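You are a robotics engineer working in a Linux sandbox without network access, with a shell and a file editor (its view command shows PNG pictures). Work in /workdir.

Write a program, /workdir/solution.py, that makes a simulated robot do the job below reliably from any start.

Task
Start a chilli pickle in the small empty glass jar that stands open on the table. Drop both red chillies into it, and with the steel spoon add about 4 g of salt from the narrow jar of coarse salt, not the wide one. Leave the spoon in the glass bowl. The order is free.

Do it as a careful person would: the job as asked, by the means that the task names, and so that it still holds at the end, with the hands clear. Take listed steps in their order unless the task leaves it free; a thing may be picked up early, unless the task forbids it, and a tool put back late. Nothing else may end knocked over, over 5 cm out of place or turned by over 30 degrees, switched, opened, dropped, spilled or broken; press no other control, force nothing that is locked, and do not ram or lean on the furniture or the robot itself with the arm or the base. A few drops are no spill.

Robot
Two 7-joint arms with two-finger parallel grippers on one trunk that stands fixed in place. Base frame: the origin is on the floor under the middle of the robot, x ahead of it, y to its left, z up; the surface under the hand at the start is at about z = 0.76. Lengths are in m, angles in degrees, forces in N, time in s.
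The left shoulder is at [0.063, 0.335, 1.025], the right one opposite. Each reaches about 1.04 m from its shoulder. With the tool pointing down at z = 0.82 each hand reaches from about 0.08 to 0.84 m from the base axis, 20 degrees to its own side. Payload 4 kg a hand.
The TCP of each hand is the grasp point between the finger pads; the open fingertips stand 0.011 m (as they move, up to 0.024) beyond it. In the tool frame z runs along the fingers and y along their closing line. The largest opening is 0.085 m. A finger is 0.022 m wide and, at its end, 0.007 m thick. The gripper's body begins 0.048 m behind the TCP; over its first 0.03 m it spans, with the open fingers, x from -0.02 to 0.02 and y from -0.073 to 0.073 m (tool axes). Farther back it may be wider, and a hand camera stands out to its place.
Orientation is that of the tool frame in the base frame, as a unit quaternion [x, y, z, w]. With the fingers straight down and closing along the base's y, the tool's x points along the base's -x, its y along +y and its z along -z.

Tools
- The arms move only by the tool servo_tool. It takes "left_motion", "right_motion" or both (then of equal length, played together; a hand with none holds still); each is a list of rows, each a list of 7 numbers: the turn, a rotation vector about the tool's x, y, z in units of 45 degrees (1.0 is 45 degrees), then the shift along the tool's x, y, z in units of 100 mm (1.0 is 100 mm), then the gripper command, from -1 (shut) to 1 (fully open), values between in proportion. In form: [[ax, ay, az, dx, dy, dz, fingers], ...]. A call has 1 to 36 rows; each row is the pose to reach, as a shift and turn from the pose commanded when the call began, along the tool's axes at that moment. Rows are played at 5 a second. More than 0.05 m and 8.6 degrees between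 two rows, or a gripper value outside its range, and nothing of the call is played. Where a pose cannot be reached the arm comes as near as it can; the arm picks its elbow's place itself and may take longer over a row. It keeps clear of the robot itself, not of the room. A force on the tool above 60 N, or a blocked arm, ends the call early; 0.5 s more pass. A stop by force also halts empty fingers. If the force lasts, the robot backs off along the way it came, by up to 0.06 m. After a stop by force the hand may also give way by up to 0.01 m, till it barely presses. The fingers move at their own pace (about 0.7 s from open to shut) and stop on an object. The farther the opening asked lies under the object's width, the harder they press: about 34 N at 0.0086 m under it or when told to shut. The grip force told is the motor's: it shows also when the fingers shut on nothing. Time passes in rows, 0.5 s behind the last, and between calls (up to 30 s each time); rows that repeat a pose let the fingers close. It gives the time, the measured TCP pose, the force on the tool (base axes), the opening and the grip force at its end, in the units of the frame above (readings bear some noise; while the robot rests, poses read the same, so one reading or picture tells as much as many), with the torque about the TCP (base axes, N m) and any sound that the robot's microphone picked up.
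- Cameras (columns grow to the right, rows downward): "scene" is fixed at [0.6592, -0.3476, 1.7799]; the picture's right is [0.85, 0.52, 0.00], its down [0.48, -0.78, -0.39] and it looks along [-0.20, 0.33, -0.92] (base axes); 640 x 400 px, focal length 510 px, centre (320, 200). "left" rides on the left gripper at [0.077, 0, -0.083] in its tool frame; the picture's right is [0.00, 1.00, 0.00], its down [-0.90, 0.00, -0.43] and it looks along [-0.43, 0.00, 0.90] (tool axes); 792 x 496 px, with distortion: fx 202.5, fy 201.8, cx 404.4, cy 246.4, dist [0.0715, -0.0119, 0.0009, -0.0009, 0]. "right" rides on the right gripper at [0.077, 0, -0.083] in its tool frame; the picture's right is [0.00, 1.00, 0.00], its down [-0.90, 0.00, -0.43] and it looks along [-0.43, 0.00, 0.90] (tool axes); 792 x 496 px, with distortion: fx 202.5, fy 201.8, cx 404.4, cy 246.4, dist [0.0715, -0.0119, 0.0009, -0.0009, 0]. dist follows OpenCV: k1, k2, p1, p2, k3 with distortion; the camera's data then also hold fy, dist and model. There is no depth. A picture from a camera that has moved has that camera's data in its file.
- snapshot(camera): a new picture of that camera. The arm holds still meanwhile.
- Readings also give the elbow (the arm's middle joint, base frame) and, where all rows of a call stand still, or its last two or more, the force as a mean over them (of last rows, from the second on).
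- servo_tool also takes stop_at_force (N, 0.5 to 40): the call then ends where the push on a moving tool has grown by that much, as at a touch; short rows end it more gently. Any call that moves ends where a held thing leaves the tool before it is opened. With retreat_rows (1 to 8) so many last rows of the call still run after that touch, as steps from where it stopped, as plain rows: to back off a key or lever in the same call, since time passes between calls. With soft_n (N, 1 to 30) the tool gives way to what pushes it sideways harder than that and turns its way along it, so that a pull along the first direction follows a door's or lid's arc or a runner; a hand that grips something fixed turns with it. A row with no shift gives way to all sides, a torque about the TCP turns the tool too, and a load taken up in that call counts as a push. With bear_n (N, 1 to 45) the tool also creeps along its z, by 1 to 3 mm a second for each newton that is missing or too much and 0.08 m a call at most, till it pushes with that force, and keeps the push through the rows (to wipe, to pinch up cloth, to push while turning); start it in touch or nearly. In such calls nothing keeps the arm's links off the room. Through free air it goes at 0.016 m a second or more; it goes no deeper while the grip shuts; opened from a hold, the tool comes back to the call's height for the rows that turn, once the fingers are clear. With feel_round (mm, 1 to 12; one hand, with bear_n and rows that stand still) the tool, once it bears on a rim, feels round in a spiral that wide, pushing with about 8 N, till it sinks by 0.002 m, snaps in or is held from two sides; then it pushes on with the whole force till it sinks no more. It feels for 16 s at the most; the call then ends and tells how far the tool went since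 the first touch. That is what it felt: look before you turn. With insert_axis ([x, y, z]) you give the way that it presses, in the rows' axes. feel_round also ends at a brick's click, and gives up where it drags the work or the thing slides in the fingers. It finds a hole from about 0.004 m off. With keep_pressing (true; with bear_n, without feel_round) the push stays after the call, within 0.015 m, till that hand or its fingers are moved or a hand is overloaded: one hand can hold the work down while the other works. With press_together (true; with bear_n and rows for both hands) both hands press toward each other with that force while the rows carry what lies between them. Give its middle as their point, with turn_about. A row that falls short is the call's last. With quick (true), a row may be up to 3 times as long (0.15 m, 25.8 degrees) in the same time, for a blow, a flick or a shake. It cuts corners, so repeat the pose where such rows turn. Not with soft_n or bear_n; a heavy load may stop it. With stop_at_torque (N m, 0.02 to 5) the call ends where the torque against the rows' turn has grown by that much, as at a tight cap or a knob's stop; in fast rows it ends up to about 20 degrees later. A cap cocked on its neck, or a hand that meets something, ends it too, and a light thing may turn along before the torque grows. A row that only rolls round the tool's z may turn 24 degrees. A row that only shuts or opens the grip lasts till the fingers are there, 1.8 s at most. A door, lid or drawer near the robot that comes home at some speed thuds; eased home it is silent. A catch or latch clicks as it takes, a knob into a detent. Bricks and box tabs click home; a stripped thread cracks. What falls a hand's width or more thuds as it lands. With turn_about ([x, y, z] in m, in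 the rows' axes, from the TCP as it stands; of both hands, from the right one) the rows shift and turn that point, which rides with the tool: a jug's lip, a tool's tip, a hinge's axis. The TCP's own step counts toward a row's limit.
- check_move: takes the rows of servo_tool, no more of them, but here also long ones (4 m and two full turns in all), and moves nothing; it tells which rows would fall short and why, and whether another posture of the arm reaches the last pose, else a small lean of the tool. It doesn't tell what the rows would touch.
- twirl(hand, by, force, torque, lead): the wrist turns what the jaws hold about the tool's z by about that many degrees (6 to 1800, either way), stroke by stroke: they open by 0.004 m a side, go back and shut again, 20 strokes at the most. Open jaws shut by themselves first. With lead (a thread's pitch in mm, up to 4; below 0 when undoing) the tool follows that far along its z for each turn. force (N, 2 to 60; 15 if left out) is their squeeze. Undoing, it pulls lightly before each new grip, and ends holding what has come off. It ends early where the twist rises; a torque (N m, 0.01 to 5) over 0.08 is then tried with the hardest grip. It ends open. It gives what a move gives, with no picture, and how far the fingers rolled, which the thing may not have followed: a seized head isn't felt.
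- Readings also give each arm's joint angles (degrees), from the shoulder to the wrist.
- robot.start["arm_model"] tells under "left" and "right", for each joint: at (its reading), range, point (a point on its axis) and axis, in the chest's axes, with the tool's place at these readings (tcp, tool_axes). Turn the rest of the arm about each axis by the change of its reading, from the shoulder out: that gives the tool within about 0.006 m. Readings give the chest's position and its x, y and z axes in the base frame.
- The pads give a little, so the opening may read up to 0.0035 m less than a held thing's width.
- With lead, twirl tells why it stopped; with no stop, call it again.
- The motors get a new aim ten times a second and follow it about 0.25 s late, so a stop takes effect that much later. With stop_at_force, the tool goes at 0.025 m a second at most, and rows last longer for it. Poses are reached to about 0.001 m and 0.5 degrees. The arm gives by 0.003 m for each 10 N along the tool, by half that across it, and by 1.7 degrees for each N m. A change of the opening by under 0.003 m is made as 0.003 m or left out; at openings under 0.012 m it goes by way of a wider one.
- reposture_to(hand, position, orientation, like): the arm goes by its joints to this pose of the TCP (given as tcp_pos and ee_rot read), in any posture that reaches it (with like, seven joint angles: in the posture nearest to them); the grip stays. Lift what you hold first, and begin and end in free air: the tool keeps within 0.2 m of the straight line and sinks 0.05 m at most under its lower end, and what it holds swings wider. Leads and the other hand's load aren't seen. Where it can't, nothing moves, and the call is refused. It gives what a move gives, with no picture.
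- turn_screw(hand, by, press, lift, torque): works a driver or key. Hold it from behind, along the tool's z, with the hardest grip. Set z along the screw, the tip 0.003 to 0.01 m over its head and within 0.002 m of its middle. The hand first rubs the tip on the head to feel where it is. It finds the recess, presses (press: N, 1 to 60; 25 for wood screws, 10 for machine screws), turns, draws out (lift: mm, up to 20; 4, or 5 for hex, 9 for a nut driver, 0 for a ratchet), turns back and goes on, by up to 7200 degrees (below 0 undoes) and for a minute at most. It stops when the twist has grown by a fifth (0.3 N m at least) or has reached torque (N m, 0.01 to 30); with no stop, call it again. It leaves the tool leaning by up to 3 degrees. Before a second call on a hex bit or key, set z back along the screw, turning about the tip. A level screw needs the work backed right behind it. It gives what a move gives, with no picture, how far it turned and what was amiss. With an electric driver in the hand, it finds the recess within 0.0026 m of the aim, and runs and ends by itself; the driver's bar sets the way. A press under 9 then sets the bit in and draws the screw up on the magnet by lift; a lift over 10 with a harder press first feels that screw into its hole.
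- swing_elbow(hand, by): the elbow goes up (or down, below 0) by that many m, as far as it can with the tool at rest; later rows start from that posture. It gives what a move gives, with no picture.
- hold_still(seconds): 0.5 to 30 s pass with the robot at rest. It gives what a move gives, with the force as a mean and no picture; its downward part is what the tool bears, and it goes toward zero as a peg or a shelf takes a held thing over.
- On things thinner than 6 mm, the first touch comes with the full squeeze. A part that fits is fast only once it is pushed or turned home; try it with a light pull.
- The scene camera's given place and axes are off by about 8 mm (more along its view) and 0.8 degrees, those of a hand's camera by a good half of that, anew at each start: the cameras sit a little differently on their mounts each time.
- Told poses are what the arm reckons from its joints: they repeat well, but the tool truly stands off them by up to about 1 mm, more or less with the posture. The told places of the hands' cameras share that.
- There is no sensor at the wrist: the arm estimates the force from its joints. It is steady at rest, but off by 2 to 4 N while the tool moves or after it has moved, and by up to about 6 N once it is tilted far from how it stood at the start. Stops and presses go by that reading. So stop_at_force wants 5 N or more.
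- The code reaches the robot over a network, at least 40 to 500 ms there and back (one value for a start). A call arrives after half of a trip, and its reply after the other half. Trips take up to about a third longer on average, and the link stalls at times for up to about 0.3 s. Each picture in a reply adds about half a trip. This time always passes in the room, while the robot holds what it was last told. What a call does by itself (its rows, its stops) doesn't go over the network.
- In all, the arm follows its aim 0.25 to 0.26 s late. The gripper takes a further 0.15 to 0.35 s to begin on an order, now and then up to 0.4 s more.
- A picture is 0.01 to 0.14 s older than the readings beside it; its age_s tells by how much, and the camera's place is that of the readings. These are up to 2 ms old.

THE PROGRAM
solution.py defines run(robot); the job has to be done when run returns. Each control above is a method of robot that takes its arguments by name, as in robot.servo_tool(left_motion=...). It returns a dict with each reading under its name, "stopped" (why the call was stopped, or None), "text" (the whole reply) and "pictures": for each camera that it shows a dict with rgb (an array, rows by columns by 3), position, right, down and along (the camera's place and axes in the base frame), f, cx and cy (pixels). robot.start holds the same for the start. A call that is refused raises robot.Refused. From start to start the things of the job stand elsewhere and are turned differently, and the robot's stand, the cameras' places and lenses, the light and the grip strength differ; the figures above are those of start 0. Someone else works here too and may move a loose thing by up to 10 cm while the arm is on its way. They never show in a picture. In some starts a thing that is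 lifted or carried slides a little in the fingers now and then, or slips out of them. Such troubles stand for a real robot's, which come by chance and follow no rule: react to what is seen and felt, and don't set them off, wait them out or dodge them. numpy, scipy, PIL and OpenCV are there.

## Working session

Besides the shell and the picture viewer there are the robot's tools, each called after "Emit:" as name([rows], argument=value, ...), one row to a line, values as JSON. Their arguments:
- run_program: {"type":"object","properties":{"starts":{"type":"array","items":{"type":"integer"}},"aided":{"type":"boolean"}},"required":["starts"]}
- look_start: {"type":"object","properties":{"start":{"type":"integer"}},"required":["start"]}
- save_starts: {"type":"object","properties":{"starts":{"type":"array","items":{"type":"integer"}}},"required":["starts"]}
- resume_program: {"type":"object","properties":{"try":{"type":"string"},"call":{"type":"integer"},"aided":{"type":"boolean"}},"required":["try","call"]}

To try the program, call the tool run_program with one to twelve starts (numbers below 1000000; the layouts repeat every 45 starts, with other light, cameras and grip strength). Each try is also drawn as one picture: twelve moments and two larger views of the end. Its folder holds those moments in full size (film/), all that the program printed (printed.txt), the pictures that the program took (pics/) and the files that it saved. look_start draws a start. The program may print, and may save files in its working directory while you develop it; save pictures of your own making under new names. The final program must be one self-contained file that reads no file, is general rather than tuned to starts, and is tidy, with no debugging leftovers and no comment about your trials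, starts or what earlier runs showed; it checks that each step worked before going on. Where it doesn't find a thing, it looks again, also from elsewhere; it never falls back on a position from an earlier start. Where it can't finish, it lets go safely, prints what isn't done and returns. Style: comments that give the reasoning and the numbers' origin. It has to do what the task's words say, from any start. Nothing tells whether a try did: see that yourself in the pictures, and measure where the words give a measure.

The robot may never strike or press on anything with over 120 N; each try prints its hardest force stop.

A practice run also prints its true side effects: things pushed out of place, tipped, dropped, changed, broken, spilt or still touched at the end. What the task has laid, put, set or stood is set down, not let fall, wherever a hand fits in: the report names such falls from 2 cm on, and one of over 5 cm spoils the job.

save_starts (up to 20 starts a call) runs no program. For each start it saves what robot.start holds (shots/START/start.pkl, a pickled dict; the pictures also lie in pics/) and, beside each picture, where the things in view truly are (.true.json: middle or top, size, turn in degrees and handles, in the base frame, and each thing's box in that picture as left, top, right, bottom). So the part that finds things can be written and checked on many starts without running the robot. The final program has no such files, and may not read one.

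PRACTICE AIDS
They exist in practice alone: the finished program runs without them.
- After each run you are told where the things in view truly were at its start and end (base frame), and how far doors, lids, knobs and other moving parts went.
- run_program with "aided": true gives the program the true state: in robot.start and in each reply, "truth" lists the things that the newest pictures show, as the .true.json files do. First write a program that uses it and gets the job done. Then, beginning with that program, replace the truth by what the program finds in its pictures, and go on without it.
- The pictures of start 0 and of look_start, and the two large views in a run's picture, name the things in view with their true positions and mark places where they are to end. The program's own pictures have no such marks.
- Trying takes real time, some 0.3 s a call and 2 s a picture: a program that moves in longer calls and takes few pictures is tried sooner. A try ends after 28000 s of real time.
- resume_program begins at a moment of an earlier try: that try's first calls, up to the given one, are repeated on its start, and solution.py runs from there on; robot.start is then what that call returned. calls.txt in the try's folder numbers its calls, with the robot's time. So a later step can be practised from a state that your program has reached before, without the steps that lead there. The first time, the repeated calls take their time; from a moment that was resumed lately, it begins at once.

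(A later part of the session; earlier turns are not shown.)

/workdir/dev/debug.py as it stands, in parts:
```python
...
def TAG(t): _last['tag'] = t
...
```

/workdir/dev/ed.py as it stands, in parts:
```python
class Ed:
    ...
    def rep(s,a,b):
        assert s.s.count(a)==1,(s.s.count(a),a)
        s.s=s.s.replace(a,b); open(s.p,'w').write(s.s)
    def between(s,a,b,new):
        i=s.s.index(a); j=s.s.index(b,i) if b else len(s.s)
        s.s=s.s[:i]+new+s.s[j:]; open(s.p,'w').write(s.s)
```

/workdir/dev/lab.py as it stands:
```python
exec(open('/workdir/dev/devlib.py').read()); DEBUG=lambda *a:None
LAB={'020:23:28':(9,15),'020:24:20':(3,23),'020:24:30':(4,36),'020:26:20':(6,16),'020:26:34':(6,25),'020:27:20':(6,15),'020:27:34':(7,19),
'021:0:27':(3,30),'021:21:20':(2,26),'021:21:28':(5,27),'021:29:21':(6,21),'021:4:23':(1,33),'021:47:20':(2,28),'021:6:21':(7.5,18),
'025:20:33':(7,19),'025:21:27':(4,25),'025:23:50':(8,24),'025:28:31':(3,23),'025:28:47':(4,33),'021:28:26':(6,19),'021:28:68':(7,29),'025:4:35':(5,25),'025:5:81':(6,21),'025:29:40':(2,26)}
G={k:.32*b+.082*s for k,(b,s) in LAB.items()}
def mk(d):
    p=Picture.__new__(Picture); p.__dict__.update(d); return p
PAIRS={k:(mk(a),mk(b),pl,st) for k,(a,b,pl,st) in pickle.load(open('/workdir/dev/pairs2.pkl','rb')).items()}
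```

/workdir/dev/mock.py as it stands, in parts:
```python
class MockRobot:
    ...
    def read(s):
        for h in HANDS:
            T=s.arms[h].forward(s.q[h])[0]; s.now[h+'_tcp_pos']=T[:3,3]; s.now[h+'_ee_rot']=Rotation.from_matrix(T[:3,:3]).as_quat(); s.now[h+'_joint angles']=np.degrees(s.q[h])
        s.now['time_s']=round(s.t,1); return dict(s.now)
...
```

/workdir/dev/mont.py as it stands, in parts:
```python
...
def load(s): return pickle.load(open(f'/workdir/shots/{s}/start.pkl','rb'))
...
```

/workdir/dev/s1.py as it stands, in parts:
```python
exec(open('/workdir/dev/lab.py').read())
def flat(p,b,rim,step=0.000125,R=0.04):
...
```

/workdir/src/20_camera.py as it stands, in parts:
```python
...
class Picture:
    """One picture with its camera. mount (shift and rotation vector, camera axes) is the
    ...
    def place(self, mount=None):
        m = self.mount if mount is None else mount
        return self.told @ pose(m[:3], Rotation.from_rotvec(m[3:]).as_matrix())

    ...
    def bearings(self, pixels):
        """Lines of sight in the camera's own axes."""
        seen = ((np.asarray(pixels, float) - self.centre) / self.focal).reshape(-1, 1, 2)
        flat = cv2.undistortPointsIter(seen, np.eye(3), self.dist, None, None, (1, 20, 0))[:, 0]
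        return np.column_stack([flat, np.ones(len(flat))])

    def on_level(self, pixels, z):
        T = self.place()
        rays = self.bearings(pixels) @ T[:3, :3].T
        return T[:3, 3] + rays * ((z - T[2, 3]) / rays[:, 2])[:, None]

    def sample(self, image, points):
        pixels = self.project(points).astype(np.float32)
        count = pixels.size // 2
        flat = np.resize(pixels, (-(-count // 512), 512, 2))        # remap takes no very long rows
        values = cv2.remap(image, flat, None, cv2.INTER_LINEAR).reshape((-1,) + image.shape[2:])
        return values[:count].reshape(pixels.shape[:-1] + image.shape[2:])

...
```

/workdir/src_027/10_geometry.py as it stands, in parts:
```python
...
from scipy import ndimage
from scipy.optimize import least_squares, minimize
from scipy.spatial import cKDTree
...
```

View /workdir/view/a.png

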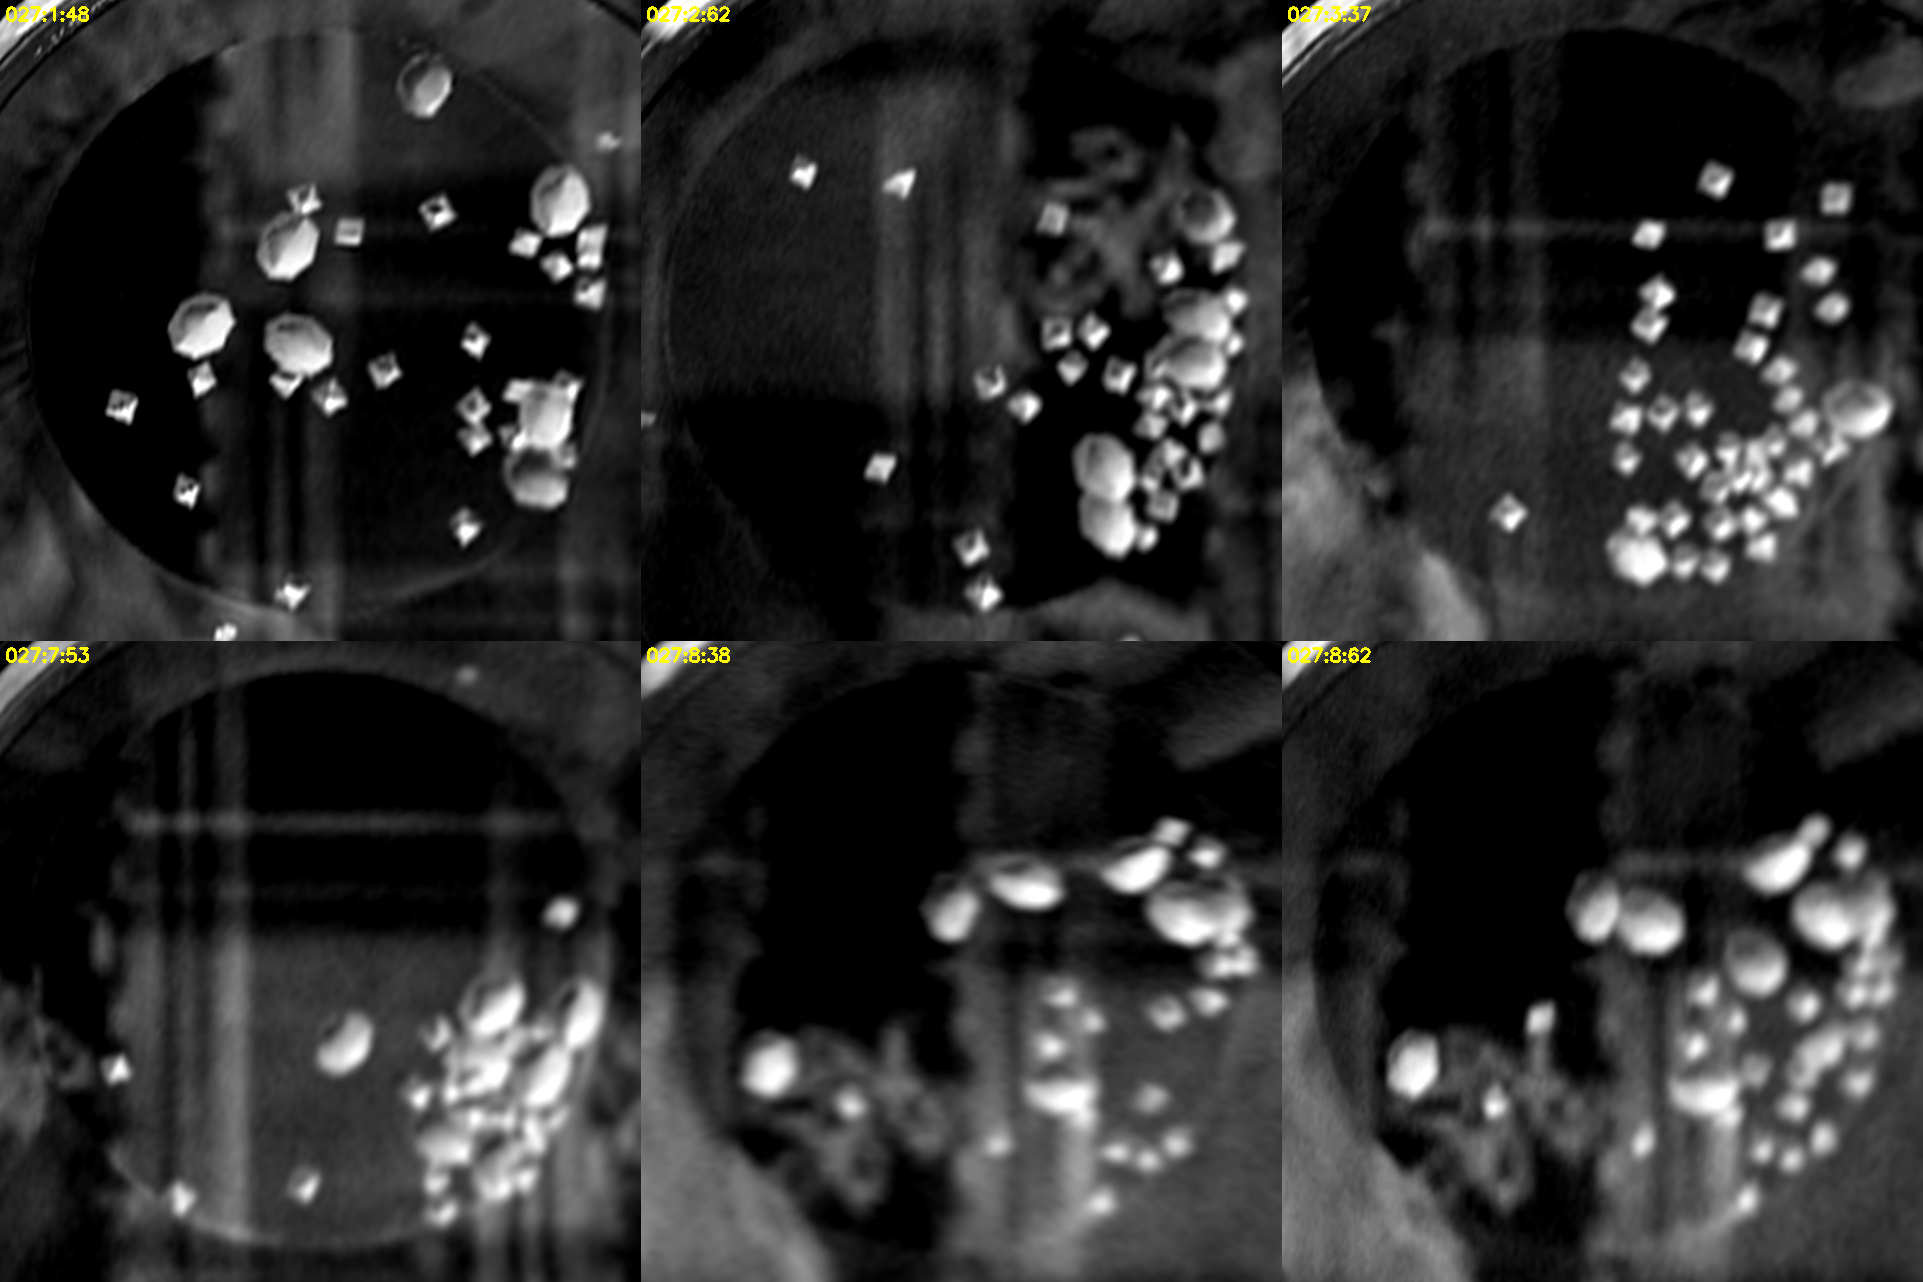

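```bash
cd /workdir; python3 - <<'E'
import re
s=open('/workdir/dev/lab.py').read()
s=s.replace("'025:29:40':(2,26)}","'025:29:40':(2,26),\n'027:1:48':(7,22),'027:2:62':(5,26),'027:3:37':(2,38),'027:7:53':(7,18),'027:8:38':(7,18),'027:8:62':(8,28)}")
open('/workdir/dev/lab.py','w').write(s)
E
cat > dev/track.py <<'E'
import pickle,sys,numpy as np
M=pickle.load(open(f'/workdir/runs/{sys.argv[1]}/metas.pkl','rb')); last={}
for k,m in enumerate(M):
    for t in m['truth'] or []:
        n=t['name']
        if n in sys.argv[2:]:
            c=np.array(t['centre'])
            if n not in last or np.linalg.norm(c-last[n][0])>0.002: print(k,m['time'],n,c,'tilt',t['tilt'],'(last seen %s)'%(last[n][1] if n in last else None),m['chain'][:3])
            last[n]=c,m['time']
E
python3 dev/track.py 027_start8 "salt jar"; grep -n "MISHAP\|STEP" runs/027_start8/log.txt | cut -c1-200; python3 dev/track.py 027_start3 "empty jar"; grep SOMEONE runs/027_start3/log.txt
```

```text
0 0.0 salt jar [0.796 0.047 0.821] tilt 0 (last seen None) ['__init__', '__init__', '__init__']
17 123.5 salt jar [0.799 0.039 0.822] tilt 1 (last seen 110.7) ['view', 'still_there', 'come_to']
19 125.5 salt jar [0.8   0.038 0.822] tilt 0 (last seen 123.5) ['view', 'still_there', 'come_to']
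20 132.1 salt jar [0.801 0.037 0.963] tilt 0 (last seen 125.5) ['see_held_jar', 'jar_sits_well', 'add_salt']
21 138.3 salt jar [0.701 0.294 1.009] tilt 75 (last seen 132.1) ['see_held_jar', 'jar_sits_well', 'add_salt']
24 149.4 salt jar [0.701 0.188 1.001] tilt 75 (last seen 142.2) ['bring_spoon', 'add_salt', 'insist']
25 152.6 salt jar [0.7   0.161 1.008] tilt 75 (last seen 149.4) ['weigh_by_eye', 'fill_spoon', 'add_salt']
28 169.5 salt jar [0.7   0.292 1.01 ] tilt 75 (last seen 163.3) ['view', 'still_there', 'come_to']
32 186.8 salt jar [0.7   0.188 1.002] tilt 75 (last seen 180.9) ['bring_spoon', 'add_salt', 'insist']
33 189.1 salt jar [0.7   0.162 1.009] tilt 75 (last seen 186.8) ['weigh_by_eye', 'fill_spoon', 'add_salt']
36 206.4 salt jar [0.701 0.292 1.009] tilt 75 (last seen 200.2) ['view', 'still_there', 'come_to']
40 226.5 salt jar [0.7   0.188 1.002] tilt 76 (last seen 218.2) ['bring_spoon', 'add_salt', 'insist']
41 237.7 salt jar [0.799 0.039 0.97 ] tilt 1 (last seen 226.5) ['see_held_jar', 'put_salt_jar_back', 'return_salt_jar']
42 241.3 salt jar [0.799 0.039 0.845] tilt 1 (last seen 237.7) ['see_held_jar', 'put_salt_jar_back', 'return_salt_jar']
43 251.9 salt jar [0.791 0.045 0.822] tilt 0 (last seen 241.3) ['view', 'still_there', 'put_salt_jar_back']
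45 258.6 salt jar [0.789 0.036 0.822] tilt 0 (last seen 251.9) ['look_from', 'show_spoon', 'lay_spoon_down']
46 269.0 salt jar [0.807 0.042 0.822] tilt 0 (last seen 258.6) ['view', 'still_there', 'come_to']
47 277.6 salt jar [0.806 0.037 0.822] tilt 0 (last seen 269.0) ['view', 'still_there', 'spoon_still_there']
48 289.4 salt jar [0.818 0.04  0.822] tilt 0 (last seen 277.6) ['view', 'still_there', 'spoon_still_there']
49 315.0 salt jar [0.826 0.033 0.822] tilt 0 (last seen 289.4) ['view', 'still_there', 'spoon_still_there']
50 333.1 salt jar [0.83  0.032 0.822] tilt 0 (last seen 315.0) ['look_from', 'show_spoon', 'add_salt']
51 338.4 salt jar [0.833 0.031 0.822] tilt 0 (last seen 333.1) ['view', 'still_there', 'come_to']
53 342.0 salt jar [0.838 0.032 0.822] tilt 0 (last seen 338.4) ['view', 'still_there', 'come_to']
55 350.3 salt jar [0.837 0.031 0.965] tilt 1 (last seen 342.0) ['see_held_jar', 'jar_sits_well', 'add_salt']
56 356.9 salt jar [0.626 0.296 1.007] tilt 74 (last seen 350.3) ['see_held_jar', 'jar_sits_well', 'add_salt']
57 362.9 salt jar [0.621 0.188 1.002] tilt 76 (last seen 356.9) ['bring_spoon', 'add_salt', 'insist']
58 366.0 salt jar [0.619 0.162 1.009] tilt 76 (last seen 362.9) ['weigh_by_eye', 'fill_spoon', 'add_salt']
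60 377.7 salt jar [0.625 0.292 1.009] tilt 76 (last seen 371.4) ['view', 'still_there', 'come_to']
63 402.0 salt jar [0.837 0.032 0.971] tilt 1 (last seen 389.3) ['see_held_jar', 'put_salt_jar_back', 'return_salt_jar']
64 406.3 salt jar [0.837 0.032 0.844] tilt 1 (last seen 402.0) ['see_held_jar', 'put_salt_jar_back', 'return_salt_jar']
65 418.9 salt jar [0.795 0.048 0.821] tilt 0 (last seen 406.3) ['view', 'still_there', 'put_salt_jar_back']
14:STEP look over the table 16.2 None
25:STEP stand the pickle jar on clean cloth 45.6 None
43:MISHAP the salt jar slipped out of the left hand 120.8 None [array([0.793, 0.048, 0.955]), array([ 0.57 , -0.28 ,  1.049])]
187:STEP add the salt 389.3 None
197:STEP put the salt jar back 420.3 None
205:STEP leave the spoon in the glass bowl 439.8 None
206:STEP keep the pickle jar still 439.8 None
232:STEP drop both red chillies in 499.4 None
239:STEP leave the salt jar in its place 507.1 None
246:STEP leave the pickle jar in its place 519.2 None
247:STEP clear the hands 519.2 None
0 0.0 empty jar [ 0.633 -0.161  0.819] tilt 0 (last seen None) ['__init__', '__init__', '__init__']
6 34.2 empty jar [ 0.634 -0.218  0.819] tilt 0 (last seen 15.3) ['view', 'still_there', 'come_to']
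   SOMEONE moved empty jar [ 0.001 -0.057  0.   ]
```

```bash
cd /workdir; cat > dev/strip.py <<'E'
"""strip.py out.py : src/*.py without the debugging statements"""
import ast,glob,sys
src=''.join(open(f).read() for f in sorted(glob.glob('/workdir/src/*.py')))
tree=ast.parse(src); drop=set()
def is_dbg(n):
    if isinstance(n,ast.Expr) and isinstance(n.value,ast.Call) and getattr(n.value.func,'id','') in('DEBUG','TAG'): return True
    if isinstance(n,ast.If) and not n.orelse and (getattr(n.test,'id','')=='DEBUG' or all(map(is_dbg,n.body))): return True
    return False
for n in ast.walk(tree):
    if is_dbg(n): drop|=set(range(n.lineno,n.end_lineno+1))
out=''.join(l for k,l in enumerate(src.splitlines(True),1) if k not in drop)
for w in('DEBUG','TAG(','TRUTH','truth','open('): assert w not in out,w
tree=ast.parse(out); open(sys.argv[1],'w').write(out)
# unused names
loads={n.id for n in ast.walk(tree) if isinstance(n,ast.Name) and isinstance(n.ctx,ast.Load)}|{n.attr for n in ast.walk(tree) if isinstance(n,ast.Attribute) and isinstance(n.ctx,ast.Load)}
for n in ast.walk(tree):
    if isinstance(n,(ast.FunctionDef,ast.ClassDef)) and n.name not in loads and n.name not in('run','__init__'): print('unused def',n.name)
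    if isinstance(n,ast.alias) and (n.asname or n.name) not in loads: print('unused import',n.name)
    if isinstance(n,ast.Attribute) and isinstance(n.ctx,ast.Store) and n.attr not in loads: print('unused attr',n.attr,n.lineno)
for n in tree.body:
    if isinstance(n,ast.Assign):
        for t in ast.walk(n):
            if isinstance(t,ast.Name) and isinstance(t.ctx,ast.Store) and t.id not in loads: print('unused const',t.id)
for f in ast.walk(tree):
    if isinstance(f,ast.FunctionDef):
        L={n.id for n in ast.walk(f) if isinstance(n,ast.Name) and isinstance(n.ctx,ast.Load)}
        for v in {n.id for n in ast.walk(f) if isinstance(n,ast.Name) and isinstance(n.ctx,ast.Store)}|{a.arg for a in f.args.args}:
            if v not in L and v not in('_','self'): print('unused local',f.name,v)
print(len(out.splitlines()),'lines; longest',max(map(len,out.splitlines())),'; over 130:',sum(len(l)>130 for l in out.splitlines()),'; over 120:',sum(len(l)>120 for l in out.splitlines()))
E
python3 dev/strip.py /tmp/tidy.py; awk 'length>130 {print FILENAME": "FNR": "length}' /tmp/tidy.py | wc -l; python3 -m pyflakes /tmp/tidy.py 2>&1 | head
```

```text
unused import minimize
unused def on_level
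unused local survey layer
2234 lines; longest 140 ; over 130: 14 ; over 120: 51
14
python3.13: No module named pyflakes
```

```bash
cd /workdir; python3 - <<'E'
exec(open('/workdir/dev/ed.py').read())
e=Ed('src/10_geometry.py')
e.rep("import least_squares, minimize","import least_squares")
e=Ed('src/20_camera.py')
e.between("    def on_level(self","    def sample(self","")
E
cat >> dev/devlib.py <<'E'
def _on_level(self, pixels, z):
    T = self.place(); rays = self.bearings(pixels) @ T[:3, :3].T
    return T[:3, 3] + rays * ((z - T[2, 3]) / rays[:, 2])[:, None]
Picture.on_level=_on_level
E
grep -n '.\{121,\}' src/*.py | grep -v "DEBUG" | cut -c1-175
```

```text
src/20_camera.py:54:        side = np.array([[0, -44], [0.75 * half - 3, -42], [0.75 * half - 3, tip - 19], [half - 4, tip], [half + 9, tip],
src/20_camera.py:57:        shapes = [carry(self.tool, np.column_stack([np.full(len(side), 11), side * [sign, 1]]) / 1000) for sign in (-1, 1)]
src/30_arms.py:248:            fixed = np.vstack([fixed, self.arms[other].balls(self.joints(other), self.opening(other), self.load[other])])
src/30_arms.py:334:        first, like = arm.follow(np.array([self.joints(hand), goal]), [line(self.aim[hand], raised), line(target, high)])[0][:, -1]
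src/40_seeing.py:6:RIMS = {"empty jar": (0.0344, 0.878, 0.040), "salt jar": (0.0305, 0.8835, 0.0375), "glass bowl": (0.0638, 0.8114, 0.065)}
src/40_seeing.py:49:    outside, inside = (np.abs(np.hypot(*np.ogrid[-n:n + 1, -n:n + 1]) * grid.step - radius - more) < 0.0015 for more in (0.012, -0.008))
src/40_seeing.py:128:    within = cv2.fillConvexPoly(np.zeros(picture.rgb.shape[:2], np.uint8), cv2.convexHull(np.int32(picture.project(outline))), 1)
src/45_spoon.py:6:SPOON = np.array([[0, 0, 0], [2, 3, 0], [5, 4.5, 0], [10, 5.7, 0], [18, 6.5, 0], [35, 6.5, 0], [70, 5.8, 0], [85, 4.2, 0],
src/45_spoon.py:38:        inner, outer = (p.sample(feature, (edge + d * out) @ poses[:, :3, :3].transpose(0, 2, 1) + poses[:, None, :3, 3])
src/45_spoon.py:63:    rim = np.array([bowl[0], bowl[1], 0.8157]) + RIMS["glass bowl"][0] * heading(x[:, 0], 0 * slope).T + np.outer(x[:, 3], UP)
src/45_spoon.py:108:    best, fit = max((climb(score, start, [0.001, 0.0003, 0.0015, 0.7, 0.4]) for start in (rough, usual)), key=lambda found: found[1])
src/48_salt.py:90:        layers.append(np.ma.array([dot, p.sample(redness(p), points), light / np.median(light[seen])], mask=[~seen] * 3))
src/60_job.py:63:            if self.held[h] and (self.opening(h) < 0.35 * self.width[h] or h == hand and "left the tool" in (self.stop or "")):
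src/60_job.py:98:            short = self.arms[hand].follow(np.tile(self.joints(hand), (3, 1)), [line(here, end) for end in ends])[1].max(1)
src/60_job.py:105:            self.go_best(hand, [(0, [REST[hand] @ BY_THE_FACES if self.held[hand] == "spoon" else REST[hand]])], 0.085, make_room)
src/60_job.py:129:            options = [(100 * more, [pose(position + more * UP, axes(heading(azimuth, dip), UP))]) for more in (0, 0.05)]
src/60_job.py:181:                close = self.look_from([(hand, place - 0.22 * heading(toward + more, 40), toward + more, 40) for more in (-25, 25)])
src/60_job.py:182:                place, score = find_vessel(close if len(close) == 2 else close + self.pictures, name, place, 0.11, self.places.values())
src/60_job.py:225:        patch = np.vstack([circle(last, radius, n=12) for radius in (0.04, 0.09, 0.13)]) - (spots - picture.tool[:3, 3])[:, None]
src/65_keeping.py:29:            for more, (dip, short) in itertools.product(range(-45, 46, 15), ((55, 0), (45, 0.01), (35, 0.04), (25, 0.08))):
src/65_keeping.py:53:                found.append((abs(more) / 30 + (50 - dip) / 5, [shifted(back(grip, 0.03), 0.07 * UP), shifted(grip, 0.02 * UP), grip,
src/65_keeping.py:65:        self.grasp(hand, name, 2 * RIMS[name][0] + np.array([-0.007, 0.008]), inverse(grip) @ pose(self.places[name]), [])
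src/65_keeping.py:81:        effort = self.costs(hand, *self.arms[hand].follow(np.tile(self.joints(hand), (len(ways), 1)), ways), self.opening(hand), (name,))
src/65_keeping.py:82:        walls = [circle((x, y, 0), radius + 0.015)[:, :2] for other, (x, y, radius, _) in self.room.glass.items() if other != name]
src/65_keeping.py:83:        room, shift = cKDTree(np.vstack([things, *walls, home + 1])).query(spots)[0], np.linalg.norm(spots - home, axis=1)
src/65_keeping.py:85:        free = (effort < 100) & (room > FOOT) & (stretch < max(0.93, stretch[np.argmin(shift)] + 0.003)) | (shift < 0.001)
src/65_keeping.py:86:        return spots[free], (shift + 3 * np.maximum(0, 0.052 - room) + np.interp(stretch, (0.93, 0.95, 1.05), (0, 0.01, 0.4)))[free]
src/65_keeping.py:118:                self.move(hand, shifted(self.aim[hand], (grip[2, 3] - 0.001 - self.aim[hand][2, 3]) * UP), step=0.004, stop_at_force=8)
src/65_keeping.py:121:            self.go(hand, shifted(self.aim[hand], 0.025 * UP), shifted(back(self.aim[hand], 0.03), 0.09 * UP), step=0.025)
src/70_salt.py:91:            view = shifted(back(grip, 0.08), 0.02 * UP - 0.07 * heading(outward) * (side > 0))     # the bowl clear of the fingers
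src/70_salt.py:92:            return [view, back(grip, 0.06), grip, *arc, shifted(arc[-1], -0.0115 * UP), shifted(back(arc[-1], 0.05), 0.04 * UP)]
src/70_salt.py:131:                whole = [(costs[by] + abs(by + more) / 90, by + more) for by in good for more in (0, -360 * np.sign(by))]
src/70_salt.py:164:        return all([self.see_held_spoon(picture) for picture in self.look_from([("left", (0.60, 0.04, 1.07), -10, 45)])])
src/70_salt.py:171:            rests = leaning(bowl, np.array([[toward + more, 0, SPOON_OVERHANG + 0.004, 0.001] for more in range(-45, 46, 15)]))
src/70_salt.py:173:            return [(abs(k - 3), [shifted(back(grip, 0.01), 0.09 * UP), shifted(grip, 0.015 * UP), grip, back(grip, 0.055),
src/70_salt.py:205:                grip = pose([*rim[:2], TABLE + 0.052] - short * heading(toward + more), axes(heading(toward + more, dip), UP))
src/70_salt.py:209:                              [shifted(back(grip, 0.095), (0.015 + rise) * UP), shifted(back(grip, 0.055), rise / 2 * UP),
src/70_salt.py:210:                               grip, drawn, shifted(drawn, 0.14 * UP), *[jar @ held for jar in self.station_at(0.62, 0.18, 0)]]))
src/70_salt.py:217:        jar, self.home = (pose([*where["salt jar"][:2], TABLE + JAR_HEIGHT], axes(UP, grip[:3, 2])) for where in (self.places, self.homes))
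src/70_salt.py:243:        return int(np.argmin([np.dot(gap(self.aim["left"], self.holding("left", jar)), (1, 0.003)) for jar in self.station]))
src/70_salt.py:278:            self.move("left", grazing, shifted(grazing, -self.slide), shifted(self.tool("left"), -self.slide), step=0.012)
src/70_salt.py:315:        stations = [self.station_at(*at) for at in itertools.product((0.54, 0.62, 0.70), (0.08, 0.16, 0.24), (-15, 0, 15))]
src/70_salt.py:371:                way = route([self.aim["right"]] + keys[:2], 0.012, 6) + route(keys[1:5], 0.006, 5) + line(*keys[4:], 0.012)
src/70_salt.py:401:                    (0.025, 0, full + 0.015, steep, -35), (0.023, 0, full + 0.018, steep, -70), (0.018, 0, 0.03, steep, -70))
src/70_salt.py:404:            found.append((abs(more - 40) / 25 + (52 - steep) / 3 + (lifted + 16) / 3, [self.holding("right", key) for key in keys]))
src/70_salt.py:411:        self.go("right", *line(self.aim["right"], over, 0.02), *route([over] + inside, 0.022, 8.2), *line(inside[-1], out, 0.02), swing=8.3)
src/70_salt.py:430:        for more, (dip, roll), side, z in itertools.product(range(-30, 61, 15), ((33, 62), (42, 70)), (-1, 1), (1.0, 1.04, 1.09)):
src/70_salt.py:467:            counted = np.average([salt_by_change(picture, bare, rim), salt_by_colour(picture, rim)], weights=[1.5 * alike, 1])
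src/80_chillies.py:78:                beside = shifted(over, 0.012 * UP - 0.05 * heading(toward + more) + side * 0.065 * heading(toward + more + 90))
src/80_chillies.py:79:                found.append((abs(more) / 30 + abs(dip + pitch - 25) / 5, [beside, over, drop, shifted(back(drop, 0.04), 0.08 * UP)]))
src/80_chillies.py:91:            options = [(abs(wrap(2 * way[0])) / 6 + way[1] / 2 + abs(way[2]), pinch_keys(pinch(pod, *way))) for way in ways]
```

```bash
cd /workdir && ls src dev exp && wc -l src/*.py && grep -n '.\{121,\}' src/*.py | grep -v DEBUG | wc -l; rm -f /tmp/checks.pkl; cat dev/ed.py dev/build.sh dev/strip.py
```

```text
dev:
bare.py
base.py
build.sh
cache_009_1.pkl
cache_009_18.pkl
cache_009_3.pkl
cache_009_4.pkl
cache_009_5.pkl
cache_009_6.pkl
cache_010_1.pkl
cache_010_4.pkl
cache_010_6.pkl
cache_010_9.pkl
cache_011_1.pkl
cache_011_4.pkl
cache_011_6.pkl
cache_011_9.pkl
cache_012_3.pkl
cache_012_5.pkl
cache_012_7.pkl
cache_012_8.pkl
cache_counts.py
cache_loads.py
cam.py
cl.py
cnt.py
counts.pkl
counts.py
crop.py
debug.py
devlib.py
ed.py
exp1.py
kin.py
lab.py
lib0.py
loads.pkl
loads.py
mk_surv.py
mock.py
mont.py
mount2.pkl
mt.sh
pairs.pkl
pairs2.pkl
pairs2.py
s1.py
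singles.pkl
sl.py
sp2.py
speckset.py
spoons.pkl
strip.py
sub.py
surv_runs.pkl
sv.py
sv2.py
sv3.py
sv4.py
t.py
track.py
truth.py

exp:
chilli.py
e10.py
e12.py
foot.py
foot2.py
forced.py
grip.py
none.py
slid.py
spill.py
survey.py

src:
10_geometry.py
20_camera.py
30_arms.py
40_seeing.py
45_spoon.py
47_jar.py
48_salt.py
60_job.py
65_keeping.py
70_salt.py
80_chillies.py
90_run.py
    97 src/10_geometry.py
   178 src/20_camera.py
   362 src/30_arms.py
   130 src/40_seeing.py
   110 src/45_spoon.py
    58 src/47_jar.py
   134 src/48_salt.py
   275 src/60_job.py
   157 src/65_keeping.py
   515 src/70_salt.py
   221 src/80_chillies.py
    31 src/90_run.py
  2268 total
51
class Ed:
    def __init__(s,p): s.p='/workdir/'+p; s.s=open(s.p).read()
    def rep(s,a,b):
        assert s.s.count(a)==1,(s.s.count(a),a)
        s.s=s.s.replace(a,b); open(s.p,'w').write(s.s)
    def between(s,a,b,new):
        i=s.s.index(a); j=s.s.index(b,i) if b else len(s.s)
        s.s=s.s[:i]+new+s.s[j:]; open(s.p,'w').write(s.s)
#!/bin/bash
# build.sh [exp file] : solution.py = src/*.py + debug + experiment
cd /workdir; cat src/*.py dev/debug.py $1 > solution.py; python3 -m py_compile solution.py && wc -l solution.py
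"""strip.py out.py : src/*.py without the debugging statements"""
import ast,glob,sys
src=''.join(open(f).read() for f in sorted(glob.glob('/workdir/src/*.py')))
tree=ast.parse(src); drop=set()
def is_dbg(n):
    if isinstance(n,ast.Expr) and isinstance(n.value,ast.Call) and getattr(n.value.func,'id','') in('DEBUG','TAG'): return True
    if isinstance(n,ast.If) and not n.orelse and (getattr(n.test,'id','')=='DEBUG' or all(map(is_dbg,n.body))): return True
    return False
for n in ast.walk(tree):
    if is_dbg(n): drop|=set(range(n.lineno,n.end_lineno+1))
out=''.join(l for k,l in enumerate(src.splitlines(True),1) if k not in drop)
for w in('DEBUG','TAG(','TRUTH','truth','open('): assert w not in out,w
tree=ast.parse(out); open(sys.argv[1],'w').write(out)
# unused names
loads={n.id for n in ast.walk(tree) if isinstance(n,ast.Name) and isinstance(n.ctx,ast.Load)}|{n.attr for n in ast.walk(tree) if isinstance(n,ast.Attribute) and isinstance(n.ctx,ast.Load)}
for n in ast.walk(tree):
    if isinstance(n,(ast.FunctionDef,ast.ClassDef)) and n.name not in loads and n.name not in('run','__init__'): print('unused def',n.name)
    if isinstance(n,ast.alias) and (n.asname or n.name) not in loads: print('unused import',n.name)
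    if isinstance(n,ast.Attribute) and isinstance(n.ctx,ast.Store) and n.attr not in loads: print('unused attr',n.attr,n.lineno)
for n in tree.body:
    if isinstance(n,ast.Assign):
        for t in ast.walk(n):
            if isinstance(t,ast.Name) and isinstance(t.ctx,ast.Store) and t.id not in loads: print('unused const',t.id)
for f in ast.walk(tree):
    if isinstance(f,ast.FunctionDef):
        L={n.id for n in ast.walk(f) if isinstance(n,ast.Name) and isinstance(n.ctx,ast.Load)}
        for v in {n.id for n in ast.walk(f) if isinstance(n,ast.Name) and isinstance(n.ctx,ast.Store)}|{a.arg for a in f.args.args}:
            if v not in L and v not in('_','self'): print('unused local',f.name,v)
print(len(out.splitlines()),'lines; longest',max(map(len,out.splitlines())),'; over 130:',sum(len(l)>130 for l in out.splitlines()),'; over 120:',sum(len(l)>120 for l in out.splitlines()))
```

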